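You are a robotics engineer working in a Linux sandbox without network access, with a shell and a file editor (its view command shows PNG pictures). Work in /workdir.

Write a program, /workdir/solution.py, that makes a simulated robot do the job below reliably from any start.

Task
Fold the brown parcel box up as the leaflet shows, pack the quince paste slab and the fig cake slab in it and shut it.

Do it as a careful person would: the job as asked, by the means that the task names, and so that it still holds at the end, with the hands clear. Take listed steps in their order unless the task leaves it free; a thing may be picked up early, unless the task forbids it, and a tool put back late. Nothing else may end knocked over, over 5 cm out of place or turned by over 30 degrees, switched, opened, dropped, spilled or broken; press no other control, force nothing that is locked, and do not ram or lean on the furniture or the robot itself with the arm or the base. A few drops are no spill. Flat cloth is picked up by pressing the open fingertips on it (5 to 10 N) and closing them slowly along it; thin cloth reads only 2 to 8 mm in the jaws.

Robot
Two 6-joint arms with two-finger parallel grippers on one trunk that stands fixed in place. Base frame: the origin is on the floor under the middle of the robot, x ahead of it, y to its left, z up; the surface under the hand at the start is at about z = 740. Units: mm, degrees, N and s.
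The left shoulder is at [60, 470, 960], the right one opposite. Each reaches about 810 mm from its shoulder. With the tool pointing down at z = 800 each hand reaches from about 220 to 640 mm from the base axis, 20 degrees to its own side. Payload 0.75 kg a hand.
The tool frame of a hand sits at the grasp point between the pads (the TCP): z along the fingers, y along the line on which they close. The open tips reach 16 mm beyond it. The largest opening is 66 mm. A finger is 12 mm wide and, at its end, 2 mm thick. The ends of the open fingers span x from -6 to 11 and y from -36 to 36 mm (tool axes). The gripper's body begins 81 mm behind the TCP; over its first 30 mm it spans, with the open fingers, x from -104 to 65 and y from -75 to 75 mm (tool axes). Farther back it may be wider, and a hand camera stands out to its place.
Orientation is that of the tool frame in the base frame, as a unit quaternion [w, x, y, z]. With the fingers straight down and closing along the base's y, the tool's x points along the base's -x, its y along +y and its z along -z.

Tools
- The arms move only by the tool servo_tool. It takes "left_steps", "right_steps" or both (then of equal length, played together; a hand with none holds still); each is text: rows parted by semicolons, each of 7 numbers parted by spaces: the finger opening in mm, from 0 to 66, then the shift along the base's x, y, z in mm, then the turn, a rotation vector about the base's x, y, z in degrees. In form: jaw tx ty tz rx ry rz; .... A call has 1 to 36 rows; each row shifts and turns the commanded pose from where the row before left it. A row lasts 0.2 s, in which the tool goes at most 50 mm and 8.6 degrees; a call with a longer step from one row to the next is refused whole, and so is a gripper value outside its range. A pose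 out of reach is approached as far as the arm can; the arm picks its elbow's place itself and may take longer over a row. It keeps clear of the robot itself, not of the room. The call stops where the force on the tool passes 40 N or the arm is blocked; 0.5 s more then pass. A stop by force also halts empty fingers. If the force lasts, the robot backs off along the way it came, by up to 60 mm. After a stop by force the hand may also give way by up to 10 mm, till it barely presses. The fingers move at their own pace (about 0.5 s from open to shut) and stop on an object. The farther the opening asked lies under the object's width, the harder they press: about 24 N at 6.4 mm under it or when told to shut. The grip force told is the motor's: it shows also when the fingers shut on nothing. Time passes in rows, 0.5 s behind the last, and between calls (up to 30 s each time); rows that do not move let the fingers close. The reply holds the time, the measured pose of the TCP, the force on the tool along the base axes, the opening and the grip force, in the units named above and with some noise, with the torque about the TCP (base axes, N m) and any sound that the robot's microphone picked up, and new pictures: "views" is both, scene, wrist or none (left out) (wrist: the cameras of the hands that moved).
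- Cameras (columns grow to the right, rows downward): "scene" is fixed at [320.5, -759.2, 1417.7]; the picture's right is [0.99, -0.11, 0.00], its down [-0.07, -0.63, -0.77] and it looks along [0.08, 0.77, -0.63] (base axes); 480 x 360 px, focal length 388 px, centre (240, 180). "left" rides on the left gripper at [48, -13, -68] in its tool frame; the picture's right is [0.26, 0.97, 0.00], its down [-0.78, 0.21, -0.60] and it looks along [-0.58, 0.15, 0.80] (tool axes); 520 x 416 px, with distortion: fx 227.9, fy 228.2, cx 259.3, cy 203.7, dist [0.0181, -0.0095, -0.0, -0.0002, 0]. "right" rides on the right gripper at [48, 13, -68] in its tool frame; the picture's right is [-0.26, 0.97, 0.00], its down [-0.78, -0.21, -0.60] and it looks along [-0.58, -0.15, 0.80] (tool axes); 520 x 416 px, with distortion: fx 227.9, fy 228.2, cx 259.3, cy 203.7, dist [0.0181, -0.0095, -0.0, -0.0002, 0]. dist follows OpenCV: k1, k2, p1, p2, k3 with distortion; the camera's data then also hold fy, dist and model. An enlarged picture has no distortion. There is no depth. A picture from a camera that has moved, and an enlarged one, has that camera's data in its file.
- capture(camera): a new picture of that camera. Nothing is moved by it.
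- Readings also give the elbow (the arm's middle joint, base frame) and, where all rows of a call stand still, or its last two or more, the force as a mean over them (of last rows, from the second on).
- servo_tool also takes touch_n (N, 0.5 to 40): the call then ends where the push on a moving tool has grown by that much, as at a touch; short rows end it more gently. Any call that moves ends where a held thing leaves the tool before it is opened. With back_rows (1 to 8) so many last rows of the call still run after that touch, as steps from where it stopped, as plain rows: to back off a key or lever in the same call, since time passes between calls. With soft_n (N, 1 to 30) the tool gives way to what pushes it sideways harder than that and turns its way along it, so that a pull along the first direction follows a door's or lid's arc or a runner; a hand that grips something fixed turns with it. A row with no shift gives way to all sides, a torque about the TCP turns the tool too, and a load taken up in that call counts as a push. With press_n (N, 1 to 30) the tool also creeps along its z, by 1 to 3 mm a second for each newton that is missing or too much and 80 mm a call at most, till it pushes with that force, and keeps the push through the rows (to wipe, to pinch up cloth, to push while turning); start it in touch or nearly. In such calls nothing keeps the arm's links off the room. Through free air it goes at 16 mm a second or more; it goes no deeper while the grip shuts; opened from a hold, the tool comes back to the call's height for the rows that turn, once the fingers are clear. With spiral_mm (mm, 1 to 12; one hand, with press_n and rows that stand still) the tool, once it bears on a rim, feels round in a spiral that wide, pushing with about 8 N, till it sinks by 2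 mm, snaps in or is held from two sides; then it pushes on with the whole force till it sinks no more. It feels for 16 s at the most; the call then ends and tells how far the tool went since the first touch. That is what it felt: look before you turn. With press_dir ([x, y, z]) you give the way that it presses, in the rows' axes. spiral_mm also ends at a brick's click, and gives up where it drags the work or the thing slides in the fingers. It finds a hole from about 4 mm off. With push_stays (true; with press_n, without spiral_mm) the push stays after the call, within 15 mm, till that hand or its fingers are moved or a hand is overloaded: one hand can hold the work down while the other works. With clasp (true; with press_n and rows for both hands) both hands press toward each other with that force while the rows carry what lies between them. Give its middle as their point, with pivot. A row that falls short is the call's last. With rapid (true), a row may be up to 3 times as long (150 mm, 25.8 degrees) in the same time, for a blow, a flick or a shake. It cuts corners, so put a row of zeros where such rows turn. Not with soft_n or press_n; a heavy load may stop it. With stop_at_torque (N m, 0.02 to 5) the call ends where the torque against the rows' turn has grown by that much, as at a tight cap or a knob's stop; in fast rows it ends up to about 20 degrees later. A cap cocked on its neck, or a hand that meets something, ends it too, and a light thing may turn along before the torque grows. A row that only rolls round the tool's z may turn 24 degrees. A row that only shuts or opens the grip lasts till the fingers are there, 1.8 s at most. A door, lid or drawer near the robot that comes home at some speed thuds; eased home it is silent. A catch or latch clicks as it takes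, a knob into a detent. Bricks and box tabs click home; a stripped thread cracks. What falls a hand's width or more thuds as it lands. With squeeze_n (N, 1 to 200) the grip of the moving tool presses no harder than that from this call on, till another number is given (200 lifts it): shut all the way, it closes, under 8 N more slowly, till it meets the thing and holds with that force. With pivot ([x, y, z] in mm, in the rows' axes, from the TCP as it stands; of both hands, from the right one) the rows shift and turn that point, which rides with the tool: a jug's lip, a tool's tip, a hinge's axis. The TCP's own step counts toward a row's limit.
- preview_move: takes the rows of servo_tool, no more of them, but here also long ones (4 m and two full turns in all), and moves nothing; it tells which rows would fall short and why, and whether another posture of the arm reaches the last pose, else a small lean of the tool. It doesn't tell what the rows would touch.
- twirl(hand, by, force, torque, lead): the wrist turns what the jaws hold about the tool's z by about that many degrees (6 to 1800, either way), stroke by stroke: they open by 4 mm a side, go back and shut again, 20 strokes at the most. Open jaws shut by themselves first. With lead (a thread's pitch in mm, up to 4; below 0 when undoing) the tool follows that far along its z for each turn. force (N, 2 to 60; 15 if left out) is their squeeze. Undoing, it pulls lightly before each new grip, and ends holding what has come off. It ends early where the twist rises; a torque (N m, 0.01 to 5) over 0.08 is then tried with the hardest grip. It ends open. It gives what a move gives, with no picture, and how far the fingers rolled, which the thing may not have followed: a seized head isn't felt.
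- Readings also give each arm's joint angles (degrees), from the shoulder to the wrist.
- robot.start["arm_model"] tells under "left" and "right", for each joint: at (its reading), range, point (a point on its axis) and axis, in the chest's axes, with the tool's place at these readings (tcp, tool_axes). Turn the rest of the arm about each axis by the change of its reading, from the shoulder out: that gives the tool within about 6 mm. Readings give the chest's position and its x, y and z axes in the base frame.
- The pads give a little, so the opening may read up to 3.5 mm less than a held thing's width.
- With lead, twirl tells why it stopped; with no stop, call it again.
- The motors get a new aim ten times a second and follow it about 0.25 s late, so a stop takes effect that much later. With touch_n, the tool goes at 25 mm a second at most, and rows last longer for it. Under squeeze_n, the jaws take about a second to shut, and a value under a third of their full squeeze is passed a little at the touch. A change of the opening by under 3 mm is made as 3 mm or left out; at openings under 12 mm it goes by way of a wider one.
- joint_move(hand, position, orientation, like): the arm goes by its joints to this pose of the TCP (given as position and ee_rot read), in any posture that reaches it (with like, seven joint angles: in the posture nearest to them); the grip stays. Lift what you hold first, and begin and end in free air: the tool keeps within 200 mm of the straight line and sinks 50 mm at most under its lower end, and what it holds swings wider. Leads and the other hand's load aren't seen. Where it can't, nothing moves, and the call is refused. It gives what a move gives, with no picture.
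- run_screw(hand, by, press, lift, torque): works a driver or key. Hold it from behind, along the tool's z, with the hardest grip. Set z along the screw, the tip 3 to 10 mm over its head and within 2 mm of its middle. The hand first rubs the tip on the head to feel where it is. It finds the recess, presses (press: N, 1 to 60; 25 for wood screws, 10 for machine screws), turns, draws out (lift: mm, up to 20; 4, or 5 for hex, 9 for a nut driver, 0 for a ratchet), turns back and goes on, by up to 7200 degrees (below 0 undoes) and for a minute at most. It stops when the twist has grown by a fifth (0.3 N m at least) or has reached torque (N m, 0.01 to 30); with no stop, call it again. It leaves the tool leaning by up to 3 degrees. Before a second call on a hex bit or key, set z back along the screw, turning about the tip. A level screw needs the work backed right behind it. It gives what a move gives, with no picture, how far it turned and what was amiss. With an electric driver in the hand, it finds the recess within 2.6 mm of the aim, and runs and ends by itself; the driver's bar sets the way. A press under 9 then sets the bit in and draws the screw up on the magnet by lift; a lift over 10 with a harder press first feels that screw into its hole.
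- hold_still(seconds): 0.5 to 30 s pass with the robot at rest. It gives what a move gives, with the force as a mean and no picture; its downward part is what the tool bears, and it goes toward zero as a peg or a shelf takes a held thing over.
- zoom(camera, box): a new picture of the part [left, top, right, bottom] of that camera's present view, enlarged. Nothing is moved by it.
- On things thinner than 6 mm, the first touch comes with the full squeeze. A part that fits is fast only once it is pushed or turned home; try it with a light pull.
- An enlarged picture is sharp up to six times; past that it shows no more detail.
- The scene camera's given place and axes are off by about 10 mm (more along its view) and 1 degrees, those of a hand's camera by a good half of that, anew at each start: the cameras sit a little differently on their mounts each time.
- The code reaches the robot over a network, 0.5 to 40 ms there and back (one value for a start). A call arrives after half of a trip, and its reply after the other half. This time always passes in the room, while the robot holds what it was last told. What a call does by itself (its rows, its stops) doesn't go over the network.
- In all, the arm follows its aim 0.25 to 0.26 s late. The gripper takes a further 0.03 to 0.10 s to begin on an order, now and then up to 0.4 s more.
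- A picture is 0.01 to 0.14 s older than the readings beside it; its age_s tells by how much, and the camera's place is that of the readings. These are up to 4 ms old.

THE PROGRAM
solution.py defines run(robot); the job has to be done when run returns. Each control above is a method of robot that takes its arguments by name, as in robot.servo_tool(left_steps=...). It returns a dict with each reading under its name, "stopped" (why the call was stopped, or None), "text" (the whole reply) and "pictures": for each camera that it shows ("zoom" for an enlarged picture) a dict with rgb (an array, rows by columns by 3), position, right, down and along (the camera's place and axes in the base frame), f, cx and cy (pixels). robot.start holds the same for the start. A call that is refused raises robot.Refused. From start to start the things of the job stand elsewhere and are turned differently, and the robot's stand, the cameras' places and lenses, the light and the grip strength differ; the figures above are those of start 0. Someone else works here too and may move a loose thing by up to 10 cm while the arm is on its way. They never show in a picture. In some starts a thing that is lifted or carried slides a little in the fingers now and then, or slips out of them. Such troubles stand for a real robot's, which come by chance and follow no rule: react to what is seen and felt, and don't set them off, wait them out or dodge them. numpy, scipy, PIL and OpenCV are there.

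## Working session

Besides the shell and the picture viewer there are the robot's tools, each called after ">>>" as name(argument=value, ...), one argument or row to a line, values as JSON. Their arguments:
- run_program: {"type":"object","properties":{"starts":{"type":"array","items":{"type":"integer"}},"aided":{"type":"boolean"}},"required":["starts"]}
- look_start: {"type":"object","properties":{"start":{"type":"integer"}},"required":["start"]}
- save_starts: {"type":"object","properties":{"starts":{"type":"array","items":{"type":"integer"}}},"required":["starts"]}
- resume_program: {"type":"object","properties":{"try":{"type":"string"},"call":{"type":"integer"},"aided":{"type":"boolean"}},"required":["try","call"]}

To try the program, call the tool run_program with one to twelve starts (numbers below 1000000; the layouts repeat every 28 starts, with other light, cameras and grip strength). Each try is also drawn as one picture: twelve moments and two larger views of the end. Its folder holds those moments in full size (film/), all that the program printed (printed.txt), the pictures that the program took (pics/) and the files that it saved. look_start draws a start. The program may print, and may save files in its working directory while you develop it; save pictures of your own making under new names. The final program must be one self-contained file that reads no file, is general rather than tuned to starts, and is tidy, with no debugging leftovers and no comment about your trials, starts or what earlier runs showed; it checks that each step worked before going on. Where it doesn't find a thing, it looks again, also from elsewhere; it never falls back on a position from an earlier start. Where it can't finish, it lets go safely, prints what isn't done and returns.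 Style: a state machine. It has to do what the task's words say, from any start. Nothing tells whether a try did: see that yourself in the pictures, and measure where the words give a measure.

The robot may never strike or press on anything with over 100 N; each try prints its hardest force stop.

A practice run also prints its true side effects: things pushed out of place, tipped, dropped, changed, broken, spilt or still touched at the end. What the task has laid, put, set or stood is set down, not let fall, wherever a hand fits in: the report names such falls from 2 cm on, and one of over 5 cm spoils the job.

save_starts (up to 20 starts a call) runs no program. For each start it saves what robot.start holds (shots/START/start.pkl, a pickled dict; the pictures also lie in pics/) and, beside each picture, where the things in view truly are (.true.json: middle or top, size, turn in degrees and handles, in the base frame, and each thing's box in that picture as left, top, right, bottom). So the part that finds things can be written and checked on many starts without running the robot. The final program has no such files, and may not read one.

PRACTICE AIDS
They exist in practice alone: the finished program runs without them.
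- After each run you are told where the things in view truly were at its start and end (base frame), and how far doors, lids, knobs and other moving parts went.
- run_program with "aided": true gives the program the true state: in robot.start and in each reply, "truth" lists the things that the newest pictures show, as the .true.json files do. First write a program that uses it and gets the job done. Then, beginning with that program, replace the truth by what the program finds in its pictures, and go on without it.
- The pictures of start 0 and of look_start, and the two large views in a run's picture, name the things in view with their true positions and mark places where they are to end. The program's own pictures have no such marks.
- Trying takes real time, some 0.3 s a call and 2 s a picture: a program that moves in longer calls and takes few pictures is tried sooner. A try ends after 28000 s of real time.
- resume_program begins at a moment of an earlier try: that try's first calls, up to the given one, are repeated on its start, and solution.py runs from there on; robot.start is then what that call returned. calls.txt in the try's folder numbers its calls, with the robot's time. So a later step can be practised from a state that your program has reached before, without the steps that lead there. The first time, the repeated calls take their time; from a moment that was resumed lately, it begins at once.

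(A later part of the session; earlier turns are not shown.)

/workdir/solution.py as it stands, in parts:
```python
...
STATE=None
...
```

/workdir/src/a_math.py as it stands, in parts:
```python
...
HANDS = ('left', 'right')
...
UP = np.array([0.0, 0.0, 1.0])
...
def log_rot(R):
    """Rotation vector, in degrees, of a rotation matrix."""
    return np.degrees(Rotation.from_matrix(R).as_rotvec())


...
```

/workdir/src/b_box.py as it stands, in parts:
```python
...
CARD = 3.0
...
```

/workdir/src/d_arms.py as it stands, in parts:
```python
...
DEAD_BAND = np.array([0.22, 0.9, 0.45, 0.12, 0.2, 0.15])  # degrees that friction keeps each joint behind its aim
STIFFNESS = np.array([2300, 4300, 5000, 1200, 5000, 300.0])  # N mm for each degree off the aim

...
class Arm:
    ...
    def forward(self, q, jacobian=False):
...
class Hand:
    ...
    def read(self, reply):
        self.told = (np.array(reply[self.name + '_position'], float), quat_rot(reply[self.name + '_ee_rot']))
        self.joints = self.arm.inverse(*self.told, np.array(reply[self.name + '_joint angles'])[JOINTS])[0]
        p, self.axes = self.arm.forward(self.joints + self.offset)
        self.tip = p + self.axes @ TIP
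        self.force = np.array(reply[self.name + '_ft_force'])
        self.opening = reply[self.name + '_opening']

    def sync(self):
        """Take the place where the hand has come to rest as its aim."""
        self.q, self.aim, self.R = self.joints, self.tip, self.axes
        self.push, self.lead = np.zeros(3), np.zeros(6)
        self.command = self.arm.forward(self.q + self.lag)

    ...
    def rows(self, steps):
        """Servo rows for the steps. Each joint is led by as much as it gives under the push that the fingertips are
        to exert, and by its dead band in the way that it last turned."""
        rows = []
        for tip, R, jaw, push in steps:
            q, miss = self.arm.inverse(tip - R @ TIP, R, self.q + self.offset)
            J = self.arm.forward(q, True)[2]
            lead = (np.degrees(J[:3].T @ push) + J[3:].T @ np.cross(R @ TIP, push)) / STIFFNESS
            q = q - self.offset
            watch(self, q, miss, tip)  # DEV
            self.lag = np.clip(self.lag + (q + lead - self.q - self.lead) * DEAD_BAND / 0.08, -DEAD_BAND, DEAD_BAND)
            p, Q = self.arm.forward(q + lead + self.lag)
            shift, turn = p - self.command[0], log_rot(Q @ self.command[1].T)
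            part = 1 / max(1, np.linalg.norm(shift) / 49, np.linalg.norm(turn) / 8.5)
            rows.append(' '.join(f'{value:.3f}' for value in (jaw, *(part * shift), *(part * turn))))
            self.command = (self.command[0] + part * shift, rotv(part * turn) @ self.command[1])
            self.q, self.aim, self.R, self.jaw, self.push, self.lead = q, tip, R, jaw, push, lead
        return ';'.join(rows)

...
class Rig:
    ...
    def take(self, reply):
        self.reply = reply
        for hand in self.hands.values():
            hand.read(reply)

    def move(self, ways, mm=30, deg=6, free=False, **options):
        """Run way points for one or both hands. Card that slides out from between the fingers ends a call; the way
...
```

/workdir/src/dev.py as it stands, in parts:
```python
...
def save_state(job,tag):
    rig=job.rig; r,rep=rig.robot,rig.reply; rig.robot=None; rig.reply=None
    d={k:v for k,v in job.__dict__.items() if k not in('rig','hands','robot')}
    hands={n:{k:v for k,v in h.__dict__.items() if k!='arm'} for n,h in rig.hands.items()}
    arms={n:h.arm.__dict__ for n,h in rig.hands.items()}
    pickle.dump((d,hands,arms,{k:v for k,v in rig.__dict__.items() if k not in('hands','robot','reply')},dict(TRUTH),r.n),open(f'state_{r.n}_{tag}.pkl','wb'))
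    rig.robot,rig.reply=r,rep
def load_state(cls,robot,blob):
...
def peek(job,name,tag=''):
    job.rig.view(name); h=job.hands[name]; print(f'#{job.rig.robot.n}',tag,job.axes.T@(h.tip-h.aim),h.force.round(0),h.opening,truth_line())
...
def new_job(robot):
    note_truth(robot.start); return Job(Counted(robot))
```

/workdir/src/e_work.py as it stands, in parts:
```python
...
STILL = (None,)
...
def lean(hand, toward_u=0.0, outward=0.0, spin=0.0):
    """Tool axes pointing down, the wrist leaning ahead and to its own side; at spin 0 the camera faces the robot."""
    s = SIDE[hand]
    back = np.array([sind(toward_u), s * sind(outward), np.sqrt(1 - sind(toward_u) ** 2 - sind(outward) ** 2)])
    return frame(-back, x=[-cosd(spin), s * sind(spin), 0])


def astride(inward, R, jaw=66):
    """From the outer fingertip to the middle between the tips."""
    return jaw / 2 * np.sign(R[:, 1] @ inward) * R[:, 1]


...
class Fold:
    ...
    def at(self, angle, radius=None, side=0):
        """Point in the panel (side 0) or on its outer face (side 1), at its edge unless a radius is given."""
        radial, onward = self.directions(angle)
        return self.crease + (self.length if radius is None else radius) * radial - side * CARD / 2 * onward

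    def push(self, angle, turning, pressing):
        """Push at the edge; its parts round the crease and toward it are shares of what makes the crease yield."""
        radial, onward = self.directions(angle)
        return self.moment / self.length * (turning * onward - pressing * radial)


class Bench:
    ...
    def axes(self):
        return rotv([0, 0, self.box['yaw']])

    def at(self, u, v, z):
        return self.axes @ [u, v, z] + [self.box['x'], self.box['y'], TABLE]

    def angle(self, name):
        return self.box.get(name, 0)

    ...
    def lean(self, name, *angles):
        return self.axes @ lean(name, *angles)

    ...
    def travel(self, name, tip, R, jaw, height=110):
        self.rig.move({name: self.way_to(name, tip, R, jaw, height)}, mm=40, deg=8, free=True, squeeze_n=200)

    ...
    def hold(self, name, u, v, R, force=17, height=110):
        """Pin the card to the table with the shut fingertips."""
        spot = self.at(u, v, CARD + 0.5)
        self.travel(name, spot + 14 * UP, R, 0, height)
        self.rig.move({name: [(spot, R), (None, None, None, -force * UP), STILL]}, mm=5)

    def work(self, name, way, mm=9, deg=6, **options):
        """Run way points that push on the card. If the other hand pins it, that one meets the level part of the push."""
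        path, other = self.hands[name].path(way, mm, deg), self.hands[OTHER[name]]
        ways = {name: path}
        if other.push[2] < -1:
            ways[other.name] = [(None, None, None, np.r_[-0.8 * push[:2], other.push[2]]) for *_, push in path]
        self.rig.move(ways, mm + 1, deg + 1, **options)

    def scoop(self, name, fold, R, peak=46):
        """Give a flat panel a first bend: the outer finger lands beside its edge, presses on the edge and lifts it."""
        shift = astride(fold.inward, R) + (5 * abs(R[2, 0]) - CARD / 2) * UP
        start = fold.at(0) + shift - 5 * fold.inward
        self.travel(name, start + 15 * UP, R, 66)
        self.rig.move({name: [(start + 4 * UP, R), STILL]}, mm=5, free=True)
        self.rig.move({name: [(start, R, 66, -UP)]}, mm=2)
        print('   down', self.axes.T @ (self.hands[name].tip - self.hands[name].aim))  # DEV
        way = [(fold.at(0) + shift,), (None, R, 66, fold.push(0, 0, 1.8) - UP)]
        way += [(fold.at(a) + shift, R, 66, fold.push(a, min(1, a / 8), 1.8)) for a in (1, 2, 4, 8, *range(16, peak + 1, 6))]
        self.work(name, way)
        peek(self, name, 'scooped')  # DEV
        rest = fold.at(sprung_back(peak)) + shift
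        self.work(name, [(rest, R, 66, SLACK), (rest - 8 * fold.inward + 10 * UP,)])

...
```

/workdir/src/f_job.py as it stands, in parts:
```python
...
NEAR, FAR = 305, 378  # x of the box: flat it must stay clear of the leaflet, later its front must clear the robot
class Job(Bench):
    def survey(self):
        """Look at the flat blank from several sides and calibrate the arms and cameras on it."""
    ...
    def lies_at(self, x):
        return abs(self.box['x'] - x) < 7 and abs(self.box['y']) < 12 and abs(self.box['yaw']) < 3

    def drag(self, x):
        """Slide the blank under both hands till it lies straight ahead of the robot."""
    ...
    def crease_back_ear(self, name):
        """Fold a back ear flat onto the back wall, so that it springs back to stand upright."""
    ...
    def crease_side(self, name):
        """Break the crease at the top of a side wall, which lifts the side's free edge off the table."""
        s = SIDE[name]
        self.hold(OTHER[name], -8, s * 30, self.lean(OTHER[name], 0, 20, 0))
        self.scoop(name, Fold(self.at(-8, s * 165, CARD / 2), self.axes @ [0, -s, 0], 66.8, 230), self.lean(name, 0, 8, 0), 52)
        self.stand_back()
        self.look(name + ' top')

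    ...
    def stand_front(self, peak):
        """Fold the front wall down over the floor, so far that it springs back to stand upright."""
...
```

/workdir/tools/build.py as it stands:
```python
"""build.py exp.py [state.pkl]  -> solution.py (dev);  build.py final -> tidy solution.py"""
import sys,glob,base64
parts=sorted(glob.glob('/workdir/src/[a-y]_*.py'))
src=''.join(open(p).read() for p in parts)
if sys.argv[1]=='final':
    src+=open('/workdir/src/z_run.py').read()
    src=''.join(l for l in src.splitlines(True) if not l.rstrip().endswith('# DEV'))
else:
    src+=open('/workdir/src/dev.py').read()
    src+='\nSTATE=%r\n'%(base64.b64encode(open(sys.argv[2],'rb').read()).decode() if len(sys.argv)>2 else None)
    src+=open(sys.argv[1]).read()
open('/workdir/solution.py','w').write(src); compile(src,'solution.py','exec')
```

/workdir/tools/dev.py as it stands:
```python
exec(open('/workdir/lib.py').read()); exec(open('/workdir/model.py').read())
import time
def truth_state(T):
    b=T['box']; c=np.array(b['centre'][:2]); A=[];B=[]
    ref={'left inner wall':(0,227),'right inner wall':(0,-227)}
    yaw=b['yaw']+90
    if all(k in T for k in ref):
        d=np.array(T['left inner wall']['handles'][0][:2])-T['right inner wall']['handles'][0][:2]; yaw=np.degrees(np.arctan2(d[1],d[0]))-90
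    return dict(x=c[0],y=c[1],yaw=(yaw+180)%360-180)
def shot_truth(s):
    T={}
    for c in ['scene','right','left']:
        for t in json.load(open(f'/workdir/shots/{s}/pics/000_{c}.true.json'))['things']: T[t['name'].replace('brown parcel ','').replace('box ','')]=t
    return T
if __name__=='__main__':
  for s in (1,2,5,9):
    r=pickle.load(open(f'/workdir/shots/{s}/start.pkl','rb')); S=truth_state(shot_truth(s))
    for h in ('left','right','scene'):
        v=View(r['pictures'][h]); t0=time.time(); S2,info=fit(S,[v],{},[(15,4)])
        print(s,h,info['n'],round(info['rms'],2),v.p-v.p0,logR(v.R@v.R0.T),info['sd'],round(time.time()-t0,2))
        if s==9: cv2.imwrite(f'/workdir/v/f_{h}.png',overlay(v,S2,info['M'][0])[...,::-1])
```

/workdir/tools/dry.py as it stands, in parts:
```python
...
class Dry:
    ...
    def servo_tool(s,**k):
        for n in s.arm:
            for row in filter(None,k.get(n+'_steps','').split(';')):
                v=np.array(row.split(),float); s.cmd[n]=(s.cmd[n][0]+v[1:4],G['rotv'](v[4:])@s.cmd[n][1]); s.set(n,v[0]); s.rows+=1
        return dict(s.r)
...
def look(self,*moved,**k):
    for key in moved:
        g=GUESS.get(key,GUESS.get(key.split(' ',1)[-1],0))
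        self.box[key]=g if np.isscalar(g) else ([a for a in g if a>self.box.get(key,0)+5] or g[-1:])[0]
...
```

>>> resume_program(
  try="064_start0",
  call=50,
  aided=true,
)

```text
start 0: the program ran to its end; ended at 110 s after 15 calls; force stops 0; side effects: sweet box is still touched; sweet box left inner is still touched; picture: runs/065_start0/film.png
truly, at the start (base frame, mm): brown parcel box middle [331.0, 38.0, 741.0], turned -89.0 degrees; quince paste slab middle [463.0, 295.0, 750.0], turned -106.0 degrees; brown parcel box inside top [335.0, 38.0, 743.0], turned -89.0 degrees; fig cake slab middle [377.0, -335.0, 750.0], turned -114.0 degrees; brown parcel box left back ear middle [416.0, 160.0, 741.0], turned to 0.0 degrees (shut 90.0, open 0.0); brown parcel box right wall top middle [334.0, -129.0, 741.0], turned to 0.0 degrees (shut 90.0, open 0.0); brown parcel box right inner wall middle [335.0, -164.0, 741.0], turned to 0.0 degrees (shut 90.0, open 0.0); brown parcel box left wall top middle [327.0, 205.0, 741.0], turned to 0.0 degrees (shut 90.0, open 0.0); brown parcel box left inner wall middle [326.0, 240.0, 741.0], turned to 0.0 degrees (shut 90.0, open 0.0); brown parcel box right outer wall middle [334.0, -93.0, 741.0], turned to -0.0 degrees (shut 90.0, open 0.0); brown parcel box left outer wall middle [328.0, 169.0, 741.0], turned to -0.0 degrees (shut 90.0, open 0.0); brown parcel box right front ear middle [246.0, -84.0, 741.0], turned to -0.0 degrees (shut 90.0, open 0.0); brown parcel box left lid wing middle [505.0, 153.0, 741.0], turned to 0.0 degrees (shut 90.0, open 0.0); brown parcel box right back ear middle [421.0, -80.0, 741.0], turned to 0.0 degrees (shut 90.0, open 0.0); brown parcel box left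 front ear middle [241.0, 156.0, 741.0], turned to -0.0 degrees (shut 90.0, open 0.0); brown parcel box back wall middle [420.0, 40.0, 741.0], turned to -0.0 degrees (shut 90.0, open 0.0)
truly, at the end (base frame, mm): brown parcel box middle [303.0, 3.0, 741.0], turned -90.0 degrees; quince paste slab middle [463.0, 295.0, 750.0], turned -106.0 degrees; brown parcel box inside top [307.0, 3.0, 743.0], turned -90.0 degrees; fig cake slab middle [377.0, -335.0, 750.0], turned -114.0 degrees; brown parcel box left inner wall middle [304.0, 202.0, 762.0], turned to 8.3 degrees (shut 90.0, open 0.0); brown parcel box left wall top middle [303.0, 169.0, 749.0], turned to 8.7 degrees (shut 90.0, open 0.0); brown parcel box left outer wall middle [303.0, 134.0, 745.0], turned to 5.5 degrees (shut 90.0, open 0.0); brown parcel box front wall middle [215.0, 3.0, 742.0], turned to 0.0 degrees (shut 90.0, open 0.0); brown parcel box back wall middle [393.0, 3.0, 741.0], turned to -0.0 degrees (shut 90.0, open 0.0); brown parcel box left back ear middle [391.0, 98.0, 767.0], turned to 89.6 degrees (shut 90.0, open 0.0); brown parcel box left front ear middle [216.0, 123.0, 742.0], turned to 0.0 degrees (shut 90.0, open 0.0); brown parcel box right outer wall middle [303.0, -128.0, 741.0], turned to -0.0 degrees (shut 90.0, open 0.0); brown parcel box right front ear middle [216.0, -117.0, 742.0], turned to 0.0 degrees (shut 90.0, open 0.0); brown parcel box right back ear middle [391.0, -117.0, 742.0], turned to 0.0 degrees (shut 90.0, open 0.0); brown parcel box lid middle [480.0, 3.0, 742.0], turned to 0.0 degrees (shut 90.0, open 0.0); brown parcel box left lid wing middle [480.0, 114.0, 742.0], turned to 0.0 degrees (shut 90.0, open 0.0)
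truly, parts that move: brown parcel box left back ear turns from 90 (shut) to 0 (open) degrees: 0 at the start, 0 to 172 on the way, 89.6 at the end; brown parcel box right wall top turns from 90 (shut) to 0 (open) degrees: 0 at the start, 0 to 0.1 on the way, 0.1 at the end; brown parcel box right inner wall turns from 90 (shut) to 0 (open) degrees: 0 at the start, 0 to 0 on the way, -0 at the end; brown parcel box left wall top turns from 90 (shut) to 0 (open) degrees: 0 at the start, 0 to 8.7 on the way, 8.7 at the end; brown parcel box left inner wall turns from 90 (shut) to 0 (open) degrees: 0 at the start, 0 to 8.3 on the way, 8.3 at the end; brown parcel box right outer wall turns from 90 (shut) to 0 (open) degrees: -0 at the start, -0 to -0 on the way, -0 at the end; brown parcel box left outer wall turns from 90 (shut) to 0 (open) degrees: -0 at the start, -0 to 5.5 on the way, 5.5 at the end; brown parcel box right front ear turns from 90 (shut) to 0 (open) degrees: -0 at the start, -0 to -0 on the way, 0 at the end
holder [ 1.4 -1.7 -1.2] [ 1.9  5.7 17.8]
over fin [-3.1  8.5 13.3] err [0. 0. 0.] [ 2. -2.  3.] lag [-1.  1.  1.] H [ 0. -0. -0.] [ 2.  5. 20.] [-1.  1.  1.]
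4 fin [0.6 3.4 3.8] err [0. 0. 0.] [-4.  4.  3.] lag [-1.  1. -1.] H [-0. -0.  0.] [ 2.  6. 20.] [-1.  1.  1.]
down fin [-1.2  5.4 -0.2] err [-1.2  0.4 -0.2] [ 2. -2. 10.] lag [-1.  1.  1.] H [ 0.1 -0.  -0.1] [ 3.  7. 17.] [-1.  1.  1.]
in fin [-0.8  5.1 -0.7] err [-0.8  5.1 -0.7] [-4. 11. 10.] lag [ 1.  1. -1.] H [ 0.1 -0.  -0.1] [ 1.  4. 21.] [-1.  1.  1.]
load fin [-0.5 -1.   0.8] err [-0.5 -1.   0.8] [-2.  8. -4.] lag [ 1. -1. -1.] H [-0.4 -0.3  0.3] [-1. -6. 10.] [ 1. -1. -1.]
a1 fin [-0.4 -4.   2.1] err [-0.4 -4.   0.9] [-1.  5. -4.] lag [ 1. -1. -1.] H [-1.4  1.5  0.3] [ 2. -1.  7.] [ 1. -1. -1.]
a2 fin [-0.2 -5.1  3.7] err [-0.2 -5.1  1.4] [-0.  4. -5.] lag [ 1. -1. -1.] H [-1.9  1.8  0.2] [ 2. -1.  5.] [ 1. -1. -1.]
a4 fin [-0.6 -5.8  6.6] err [-0.6 -5.6  1.9] [-2.  4. -4.] lag [ 1. -1. -1.] H [-2.1  1.9  0.5] [ 1. -4.  9.] [ 1. -1. -1.]
a8 fin [ 0.3 -6.7 11.5] err [ 0.3 -6.   2.2] [-0.  4. -4.] lag [ 1. -1. -1.] H [-2.2  2.   0.5] [ 1. -1.  5.] [ 1. -1. -1.]
a16 fin [ 0.4 -8.  20.6] err [ 0.4 -5.4  2.2] [ 0.  4. -5.] lag [ 1. -1. -1.] H [-2.3  2.   0.4] [ 0. -4.  5.] [ 1. -1. -1.]
a22 fin [ 0.5 -9.4 26.9] err [ 0.5 -4.5  1.9] [-0.  6. -5.] lag [ 1. -1. -1.] H [-2.3  1.9  0.4] [-2. -6.  6.] [ 1. -1. -1.]
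a28 fin [  0.4 -11.5  32.8] err [ 0.4 -3.7  1.5] [-2.  5. -3.] lag [ 1. -1. -1.] H [-2.3  1.9  0.4] [-1. -7.  6.] [ 1. -1. -1.]
#65  [ 0.4 -3.7  1.5] [-2.  5. -3.] 65.9 T[303,3,741 y0 t0] lbe=90 li=8 lo=6 lt=9
```

```bash
cd /workdir && cat > exp.py <<'E'
def run(robot):
    job=load_state(Job,robot,STATE); rig=job.rig; H=job.hands['right']
    job.hold('right',-8,0,job.lean('right',0,20,0),14); h0=H.tip; q0=H.joints; base=H.q+H.lead+H.lag
    J=H.arm.forward(H.joints,True)[2]; print('lag',H.lag/DEAD_BAND,'dz/dq',J[2],'dy/dq',J[1])
    def send(d,wait=2):
        p,Q=H.arm.forward(base+d); row=' '.join(f'{v:.3f}' for v in (0,*(p-H.command[0]),*log_rot(Q@H.command[1].T))); H.command=(p,Q)
        rig.take(rig.robot.servo_tool(right_steps=';'.join([row]+['0 0 0 0 0 0 0']*wait)))
        tau=-(np.degrees(J[:3].T@H.force)+J[3:].T@np.array(rig.reply['right_torque'])*1000)
        print(d[:3],'F',H.force,'tau',(tau[:3]/1000).round(1),'dq',(100*(H.joints-q0))[:3].round(0),'dtip',(10*(H.tip-h0)).round(0))
    send(np.zeros(6))
    for j,seq in ((1,(-0.5,-1,-1.5,-2,-1.5,-1,-0.5,0,0.5,0)),(2,(-0.4,-0.8,-1.2,-0.8,-0.4,0,0.4,0)),(0,(0.5,1,0.5,0,-0.5,0))):
        for a in seq: send(np.eye(6)[j]*a)
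E
python3 tools/build.py exp.py runs/064_start0/state_50_lbe.pkl
```

```text
(no output)
```

>>> resume_program(
  try="064_start0",
  call=50,
)

```text
start 0: the program ran to its end; ended at 125 s after 27 calls; force stops 0; side effects: sweet box is still touched; picture: runs/066_start0/film.png
truly, at the start (base frame, mm): brown parcel box middle [331.0, 38.0, 741.0], turned -89.0 degrees; quince paste slab middle [463.0, 295.0, 750.0], turned -106.0 degrees; brown parcel box inside top [335.0, 38.0, 743.0], turned -89.0 degrees; fig cake slab middle [377.0, -335.0, 750.0], turned -114.0 degrees; brown parcel box left back ear middle [416.0, 160.0, 741.0], turned to 0.0 degrees (shut 90.0, open 0.0); brown parcel box right wall top middle [334.0, -129.0, 741.0], turned to 0.0 degrees (shut 90.0, open 0.0); brown parcel box right inner wall middle [335.0, -164.0, 741.0], turned to 0.0 degrees (shut 90.0, open 0.0); brown parcel box left wall top middle [327.0, 205.0, 741.0], turned to 0.0 degrees (shut 90.0, open 0.0); brown parcel box left inner wall middle [326.0, 240.0, 741.0], turned to 0.0 degrees (shut 90.0, open 0.0); brown parcel box right outer wall middle [334.0, -93.0, 741.0], turned to -0.0 degrees (shut 90.0, open 0.0); brown parcel box left outer wall middle [328.0, 169.0, 741.0], turned to -0.0 degrees (shut 90.0, open 0.0); brown parcel box right front ear middle [246.0, -84.0, 741.0], turned to -0.0 degrees (shut 90.0, open 0.0); brown parcel box left lid wing middle [505.0, 153.0, 741.0], turned to 0.0 degrees (shut 90.0, open 0.0); brown parcel box right back ear middle [421.0, -80.0, 741.0], turned to 0.0 degrees (shut 90.0, open 0.0); brown parcel box left front ear middle [241.0, 156.0, 741.0], turned to -0.0 degrees (shut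 90.0, open 0.0); brown parcel box back wall middle [420.0, 40.0, 741.0], turned to -0.0 degrees (shut 90.0, open 0.0)
truly, at the end (base frame, mm): brown parcel box middle [304.0, 10.0, 741.0], turned -89.0 degrees; quince paste slab middle [463.0, 295.0, 750.0], turned -106.0 degrees; brown parcel box inside top [308.0, 10.0, 743.0], turned -89.0 degrees; fig cake slab middle [377.0, -335.0, 750.0], turned -114.0 degrees; brown parcel box front wall middle [215.0, 9.0, 742.0], turned to 0.0 degrees (shut 90.0, open 0.0); brown parcel box back wall middle [393.0, 11.0, 741.0], turned to -0.0 degrees (shut 90.0, open 0.0); brown parcel box right outer wall middle [306.0, -121.0, 742.0], turned to 0.0 degrees (shut 90.0, open 0.0); brown parcel box left back ear middle [391.0, 106.0, 767.0], turned to 89.7 degrees (shut 90.0, open 0.0); brown parcel box left outer wall middle [303.0, 141.0, 741.0], turned to -0.0 degrees (shut 90.0, open 0.0); brown parcel box right front ear middle [218.0, -111.0, 742.0], turned to 0.0 degrees (shut 90.0, open 0.0); brown parcel box right back ear middle [393.0, -109.0, 742.0], turned to 0.0 degrees (shut 90.0, open 0.0); brown parcel box left front ear middle [215.0, 129.0, 742.0], turned to 0.0 degrees (shut 90.0, open 0.0); brown parcel box right wall top middle [306.0, -157.0, 742.0], turned to 0.1 degrees (shut 90.0, open 0.0); brown parcel box left wall top middle [302.0, 177.0, 742.0], turned to 0.1 degrees (shut 90.0, open 0.0); brown parcel box lid middle [481.0, 12.0, 742.0], turned to 0.0 degrees (shut 90.0, open 0.0); brown parcel box right inner wall middle [306.0, -192.0, 742.0], turned to -0.0 degrees (shut 90.0, open 0.0)
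truly, parts that move: brown parcel box left back ear turns from 90 (shut) to 0 (open) degrees: 0 at the start, 0 to 89.7 on the way, 89.7 at the end; brown parcel box right wall top turns from 90 (shut) to 0 (open) degrees: 0 at the start, 0 to 0.1 on the way, 0.1 at the end; brown parcel box right inner wall turns from 90 (shut) to 0 (open) degrees: 0 at the start, 0 to 0 on the way, -0 at the end; brown parcel box left wall top turns from 90 (shut) to 0 (open) degrees: 0 at the start, 0 to 0.1 on the way, 0.1 at the end; brown parcel box left inner wall turns from 90 (shut) to 0 (open) degrees: 0 at the start, 0 to 0 on the way, -0 at the end; brown parcel box right outer wall turns from 90 (shut) to 0 (open) degrees: -0 at the start, -0 to -0 on the way, 0 at the end; brown parcel box left outer wall turns from 90 (shut) to 0 (open) degrees: -0 at the start, -0 to -0 on the way, -0 at the end; brown parcel box right front ear turns from 90 (shut) to 0 (open) degrees: -0 at the start, -0 to -0 on the way, 0 at the end
lag [-0.5  1.   1.  -1.   0.7 -1. ] dz/dq [ 0.  -9.3 -5.   0.4 -0.9 -0. ] dy/dq [ 4.2 -3.1 -5.8  1.2 -2.3 -0. ]
[0. 0. 0.] F [ 1.1  3.1 19.9] tau [-0.2 11.3  7. ] dq [0. 0. 0.] dtip [0. 0. 0.]
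[-0.  -0.5 -0. ] F [ 0.2  2.7 15.7] tau [-0.5  9.   5.6] dq [ 0.  0. -0.] dtip [-0.  0.  0.]
[-0. -1. -0.] F [ 0.8  5.5 11.8] tau [-0.8  7.5  5.6] dq [-5. -1.  5.] dtip [-1.  0.  0.]
[-0.  -1.5 -0. ] F [1.6 6.4 9.3] tau [-0.7  6.3  5.2] dq [-5. -2.  5.] dtip [-1.  0.  1.]
[-0. -2. -0.] F [0.7 4.5 7.7] tau [-0.7  5.2  4.1] dq [-6. -2.  4.] dtip [-1.  0.  1.]
[-0.  -1.5 -0. ] F [2.3 7.  9.4] tau [-0.6  6.5  5.5] dq [-3. -1. -1.] dtip [-1. -1.  1.]
[-0. -1. -0.] F [ 4.   9.7 12.6] tau [-0.4  8.7  7.5] dq [ 1. -4.  5.] dtip [-1. -1.  1.]
[-0.  -0.5 -0. ] F [ 3.3  6.5 14.5] tau [0.  9.2 7. ] dq [ 1. -4.  5.] dtip [-1. -1.  1.]
[0. 0. 0.] F [ 2.1  3.3 19. ] tau [ 0.2 10.9  6.9] dq [ 1. -2.  5.] dtip [-1. -1. -0.]
[0.  0.5 0. ] F [-1.9 -0.2 20. ] tau [-0.8 10.7  5.6] dq [ 1. -2.  5.] dtip [-1. -1. -0.]
[0. 0. 0.] F [ 0.9  4.8 17.1] tau [-0.7 10.   6.6] dq [-4. -2.  5.] dtip [-1. -3.  0.]
[-0.  -0.  -0.4] F [-0.2  2.  14.3] tau [-0.6  7.9  4.7] dq [-4. -2.  2.] dtip [-1. -2.  1.]
[-0.  -0.  -0.8] F [-2.  -3.6 13. ] tau [0.  6.3 2.3] dq [ -7.   6. -16.] dtip [-1. -2.  0.]
[-0.  -0.  -1.2] F [-4.1 -4.8 18. ] tau [-0.9  8.   2.5] dq [ -4.  16. -44.] dtip [ 0. -1. -0.]
[-0.  -0.  -0.8] F [-3.4 -5.  19.4] tau [-0.4  9.1  3.3] dq [ -2.  10. -27.] dtip [ 1. -1. -0.]
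[-0.  -0.  -0.4] F [ 0.6  1.5 20.9] tau [-0.2 11.2  6.3] dq [-10.   7. -14.] dtip [0. 0. 0.]
[0. 0. 0.] F [-0.9  1.  22.1] tau [-0.6 12.   6.6] dq [-3. -4. 12.] dtip [ 0. -1.  0.]
[0.  0.  0.4] F [ 2.2  6.8 19.1] tau [-0.6 11.8  8.4] dq [-3. -5. 15.] dtip [ 0. -2.  0.]
[0. 0. 0.] F [ 2.2  3.3 19.5] tau [ 0.2 11.   7. ] dq [-3. -5. 15.] dtip [ 0. -2.  0.]
[0.5 0.  0. ] F [ 1.   1.1 15.3] tau [0.4 8.7 5.2] dq [ 2. -9. 19.] dtip [-1. -1.  1.]
[1. 0. 0.] F [ 2.2 -0.9 16.1] tau [1.4 8.8 4.9] dq [ 6. -7. 12.] dtip [-2. -1.  1.]
[0.5 0.  0. ] F [ 2.2  2.3 13.6] tau [0.6 8.1 5.4] dq [ 0. -5.  7.] dtip [-2. -2.  1.]
[0. 0. 0.] F [ 0.2  3.9 13.3] tau [-0.7  8.1  5.4] dq [-7. -7. 16.] dtip [-2. -4.  1.]
[-0.5 -0.  -0. ] F [-0.5  5.7 14.8] tau [-1.6  8.8  6. ] dq [-8. -6. 16.] dtip [-1. -4.  0.]
[0. 0. 0.] F [ 0.4  2.  21.1] tau [-0.4 11.4  6.6] dq [-7. -6. 17.] dtip [-1. -3.  0.]
```

```bash
cd /workdir && python3 - <<'E'
s=open('src/d_arms.py').read()
s=s.replace("[2300, 4300, 5000, 1200, 5000, 300.0]","[2200, 3200, 5000, 1200, 5000, 300.0]")
s=s.replace("self.lag + (q + lead - self.q - self.lead) * DEAD_BAND / 0.08","self.lag + (q - self.q) * DEAD_BAND / 0.08")
s=s.replace("self.q, self.aim, self.R, self.jaw, self.push, self.lead = q, tip, R, jaw, push, lead","self.q, self.aim, self.R, self.jaw, self.push = q, tip, R, jaw, push")
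s=s.replace("        self.push, self.lead = np.zeros(3), np.zeros(6)\n","        self.push = np.zeros(3)\n")
open('src/d_arms.py','w').write(s)
s=open('src/e_work.py').read()
a=s.index("        shift = astride(fold.inward, R) + (5"); b=s.index("        self.work(name, way)\n        peek(self, name, 'scooped')")
s=s[:a]+'''        hand, shift = self.hands[name], astride(fold.inward, R) + (5 * abs(R[2, 0]) + 0.7 - CARD / 2) * UP

        def ramp(height):
            return fold.at(0) + shift - (4.5 + 1.2 * height) * fold.inward + height * UP

        self.travel(name, ramp(14), R, 66)
        self.rig.move({name: [(ramp(7), R), STILL]}, mm=5, free=True)
        self.rig.move({name: [(ramp(1.5), R), STILL]}, mm=5, free=True)
        self.rig.move({name: [(ramp(0), R), (fold.at(0) + shift,)]}, mm=2)
        print('   down', self.axes.T @ (hand.tip - hand.aim))  # DEV
        way = [(fold.at(a) + shift, R, 66, fold.push(a, min(1, a / 8), 1.8)) for a in (0, 2, 4, 8, *range(16, peak + 1, 6))]
'''+s[b:]
open('src/e_work.py','w').write(s)
E
cat > exp.py <<'E'
def run(robot):
    job=load_state(Job,robot,STATE) if STATE else new_job(robot)
    if not STATE: job.survey(); save_state(job,'cal')
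    def step(tag,work,done):
        if tag in job.__dict__.setdefault('past',[]): return True
        for i in range(3):
            if done(): break
            print('==',tag); work()
        if done(): job.past.append(tag)
        save_state(job,tag); return done()
    (step('near',lambda:job.drag(NEAR),lambda:job.lies_at(NEAR))
     and all(step(h[0]+'be',lambda:job.crease_back_ear(h),lambda:job.angle(h+' back ear')>80) and step(h[0]+'side',lambda:job.crease_side(h),lambda:job.angle(h+' top')+job.angle(h+' inner')>12) for h in HANDS)
     and step('back',job.crease_back,lambda:job.angle('back')>25)
     and step('far',lambda:job.drag(FAR),lambda:job.lies_at(FAR))
     and step('front',job.crease_front,lambda:job.angle('front')>32)
     and step('stand',lambda:job.stand_front(164),lambda:job.angle('front')>83))
E
python3 tools/build.py exp.py runs/064_start0/state_18_near.pkl && python3 tools/dry.py | grep -v '^ \.' | tr '\n' ' '
```

```text
== lbe == lside == rbe == rside == back == far == front == stand 1250 rows 
```

>>> resume_program(
  try="064_start0",
  call=18,
  aided=true,
)

```text
start 0: the program ran to its end; ended at 190 s after 93 calls; force stops 0; side effects: none; picture: runs/067_start0/film.png
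truly, at the start (base frame, mm): brown parcel box middle [331.0, 38.0, 741.0], turned -89.0 degrees; quince paste slab middle [463.0, 295.0, 750.0], turned -106.0 degrees; brown parcel box inside top [335.0, 38.0, 743.0], turned -89.0 degrees; fig cake slab middle [377.0, -335.0, 750.0], turned -114.0 degrees; brown parcel box left back ear middle [416.0, 160.0, 741.0], turned to 0.0 degrees (shut 90.0, open 0.0); brown parcel box right wall top middle [334.0, -129.0, 741.0], turned to 0.0 degrees (shut 90.0, open 0.0); brown parcel box right inner wall middle [335.0, -164.0, 741.0], turned to 0.0 degrees (shut 90.0, open 0.0); brown parcel box left wall top middle [327.0, 205.0, 741.0], turned to 0.0 degrees (shut 90.0, open 0.0); brown parcel box left inner wall middle [326.0, 240.0, 741.0], turned to 0.0 degrees (shut 90.0, open 0.0); brown parcel box right outer wall middle [334.0, -93.0, 741.0], turned to -0.0 degrees (shut 90.0, open 0.0); brown parcel box left outer wall middle [328.0, 169.0, 741.0], turned to -0.0 degrees (shut 90.0, open 0.0); brown parcel box right front ear middle [246.0, -84.0, 741.0], turned to -0.0 degrees (shut 90.0, open 0.0); brown parcel box left lid wing middle [505.0, 153.0, 741.0], turned to 0.0 degrees (shut 90.0, open 0.0); brown parcel box right back ear middle [421.0, -80.0, 741.0], turned to 0.0 degrees (shut 90.0, open 0.0); brown parcel box left front ear middle [241.0, 156.0, 741.0], turned to -0.0 degrees (shut 90.0, open 0.0); brown parcel box back wall middle [420.0, 40.0, 741.0], turned to -0.0 degrees (shut 90.0, open 0.0)
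truly, at the end (base frame, mm): brown parcel box middle [329.0, 11.0, 771.0], turned -89.0 degrees; quince paste slab middle [463.0, 295.0, 750.0], turned -106.0 degrees; brown parcel box inside top [333.0, 11.0, 770.0], turned -89.0 degrees; fig cake slab middle [377.0, -335.0, 750.0], turned -114.0 degrees; brown parcel box left front ear middle [252.0, 129.0, 817.0], turned to 0.6 degrees (shut 90.0, open 0.0); brown parcel box right front ear middle [257.0, -111.0, 817.0], turned to 0.4 degrees (shut 90.0, open 0.0); brown parcel box left inner wall middle [331.0, 211.0, 782.0], turned to 21.8 degrees (shut 90.0, open 0.0); brown parcel box right inner wall middle [339.0, -189.0, 781.0], turned to 19.5 degrees (shut 90.0, open 0.0); brown parcel box left wall top middle [326.0, 178.0, 772.0], turned to 0.7 degrees (shut 90.0, open 0.0); brown parcel box right wall top middle [333.0, -156.0, 771.0], turned to 0.9 degrees (shut 90.0, open 0.0); brown parcel box left outer wall middle [326.0, 142.0, 771.0], turned to 0.3 degrees (shut 90.0, open 0.0); brown parcel box right outer wall middle [332.0, -120.0, 771.0], turned to 0.1 degrees (shut 90.0, open 0.0); brown parcel box front wall middle [253.0, 9.0, 818.0], turned to 0.8 degrees (shut 90.0, open 0.0); brown parcel box left back ear middle [407.0, 108.0, 767.0], turned to 89.8 degrees (shut 90.0, open 0.0); brown parcel box right back ear middle [411.0, -83.0, 767.0], turned to 88.4 degrees (shut 90.0, open 0.0); brown parcel box left lid wing middle [495.0, 126.0, 742.0], turned to 0.0 degrees (shut 90.0, open 0.0)
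truly, parts that move: brown parcel box left back ear turns from 90 (shut) to 0 (open) degrees: 0 at the start, 0 to 172 on the way, 89.8 at the end; brown parcel box right wall top turns from 90 (shut) to 0 (open) degrees: 0 at the start, 0 to 10.8 on the way, 0.9 at the end; brown parcel box right inner wall turns from 90 (shut) to 0 (open) degrees: 0 at the start, 0 to 45.6 on the way, 19.5 at the end; brown parcel box left wall top turns from 90 (shut) to 0 (open) degrees: 0 at the start, 0 to 11 on the way, 0.7 at the end; brown parcel box left inner wall turns from 90 (shut) to 0 (open) degrees: 0 at the start, 0 to 49.1 on the way, 21.8 at the end; brown parcel box right outer wall turns from 90 (shut) to 0 (open) degrees: -0 at the start, -0 to 0.4 on the way, 0.1 at the end; brown parcel box left outer wall turns from 90 (shut) to 0 (open) degrees: -0 at the start, -0 to 0.5 on the way, 0.3 at the end; brown parcel box right front ear turns from 90 (shut) to 0 (open) degrees: -0 at the start, -0 to 0.5 on the way, 0.4 at the end
== lbe
   down [ 2.5  0.4 -0.4]
#26 scooped [ 2.9  0.5 -0. ] [-2. 11.  8.] 65.9 T[309,10,742 y1 t0] lbe=52
#30 peak [ 0.3  2.9 -2.4] [-7.  9.  9.] 32.3 T[309,10,742 y1 t0] lbe=172
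  look#35 663 x=311.6/309.0 y=9.6/10.0 yaw=0.5/1.0 lbe=90.8/90.1 
== lside
   down [-1.3  1.3 -1. ]
#43 scooped [-0.6 -3.9  2.8] [-3.  7.  2.] 65.9 T[309,10,741 y1 t0] lbe=90 li=49 lt=11
  look#48 658 x=311.9/310.0 y=10.1/10.0 yaw=0.5/1.0 lt=20.8/0.8 lbe=90.8/90.1 li:22
== rbe
   down [-0.  -1.3 -0.8]
#56 scooped [ 0.1 -4.4 -4. ] [ -5. -15.   9.] 65.9 T[310,9,742 y1 t0] lbe=90 li=22 rbe=47
#60 peak [-0.9 -2.3 -2.1] [-4. -4.  4.] 31.6 T[310,9,742 y1 t0] lbe=90 li=22 rbe=172
  look#65 709 x=311.8/309.0 y=8.9/9.0 yaw=0.5/1.0 lt=20.9/0.8 lbe=90.9/90.1 rbe=93.3/88.7~7 li:22
== rside
   down [ 0.1 -2.5 -0.6]
#73 scooped [-0.1  0.1  1. ] [-0. -7.  2.] 65.9 T[310,8,741 y1 t0] lbe=90 rbe=89 ri=46 rt=11
  look#78 676 x=312.6/310.0 y=8.7/9.0 yaw=0.5/1.0 lt=20.9/0.8 lbe=91.0/90.1 rt=17.8/1.2 rbe=93.3/88.7~2 li:22 ri:20
== back
#82 pinched [-2.2  1.5 -2.1] [-2.  6.  6.] 2.0 T[310,10,742 y1 t0] lbe=91 li=22 rbe=92 ri=20
#84 raised [4.  1.5 6.1] [ 4. -3.  8.] 2.1 T[308,9,741 y2 t0] back=66 lbe=88 li=22 rbe=89 ri=20
  look#89 445 x=316.3/320.0 y=8.8/9.0 yaw=1.1/2.0 lt=20.7/0.7~2 lbe=89.6/88.7 rt=18.4/1.1~2 rbe=89.9/88.7~2 back=-0.2/27.2 li:22 ri:20
== back
#93 pinched [-2.  -1.   1.3] [-1.  1.  2.] 2.0 T[319,8,768 y2 t28] back=27 lbe=90 li=22 rbe=89 ri=20
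#95 raised [2.4 0.5 7.6] [ 4. -4.  8.] 2.1 T[310,9,741 y1 t0] back=67 lbe=88 li=22 rbe=87 ri=20
  look#100 436 x=319.8/324.0 y=9.7/10.0 yaw=0.9/1.0 lt=20.5/0.7~2 lbe=90.3/89.8 rt=19.4/1.0~2 rbe=90.0/88.1~2 back=-0.3/29.4 li:22 ri:20
== back
#104 pinched [-1.1  0.  -1.6] [-0.  0.  4.] 2.0 T[324,10,770 y1 t30] back=29 lbe=90 li=22 rbe=90 ri=20
#106 raised [4.8 0.3 6.4] [ 4. -4. 10.] 2.0 T[314,10,741 y1 t0] back=67 lbe=89 li=22 rbe=88 ri=20
  look#111 440 x=323.6/329.0 y=10.8/11.0 yaw=0.9/1.0 lt=20.3/0.7~2 lbe=90.3/89.8 rt=20.2/0.9~2 rbe=90.0/88.4~2 back=-0.3/30.8 li:22 ri:20
```

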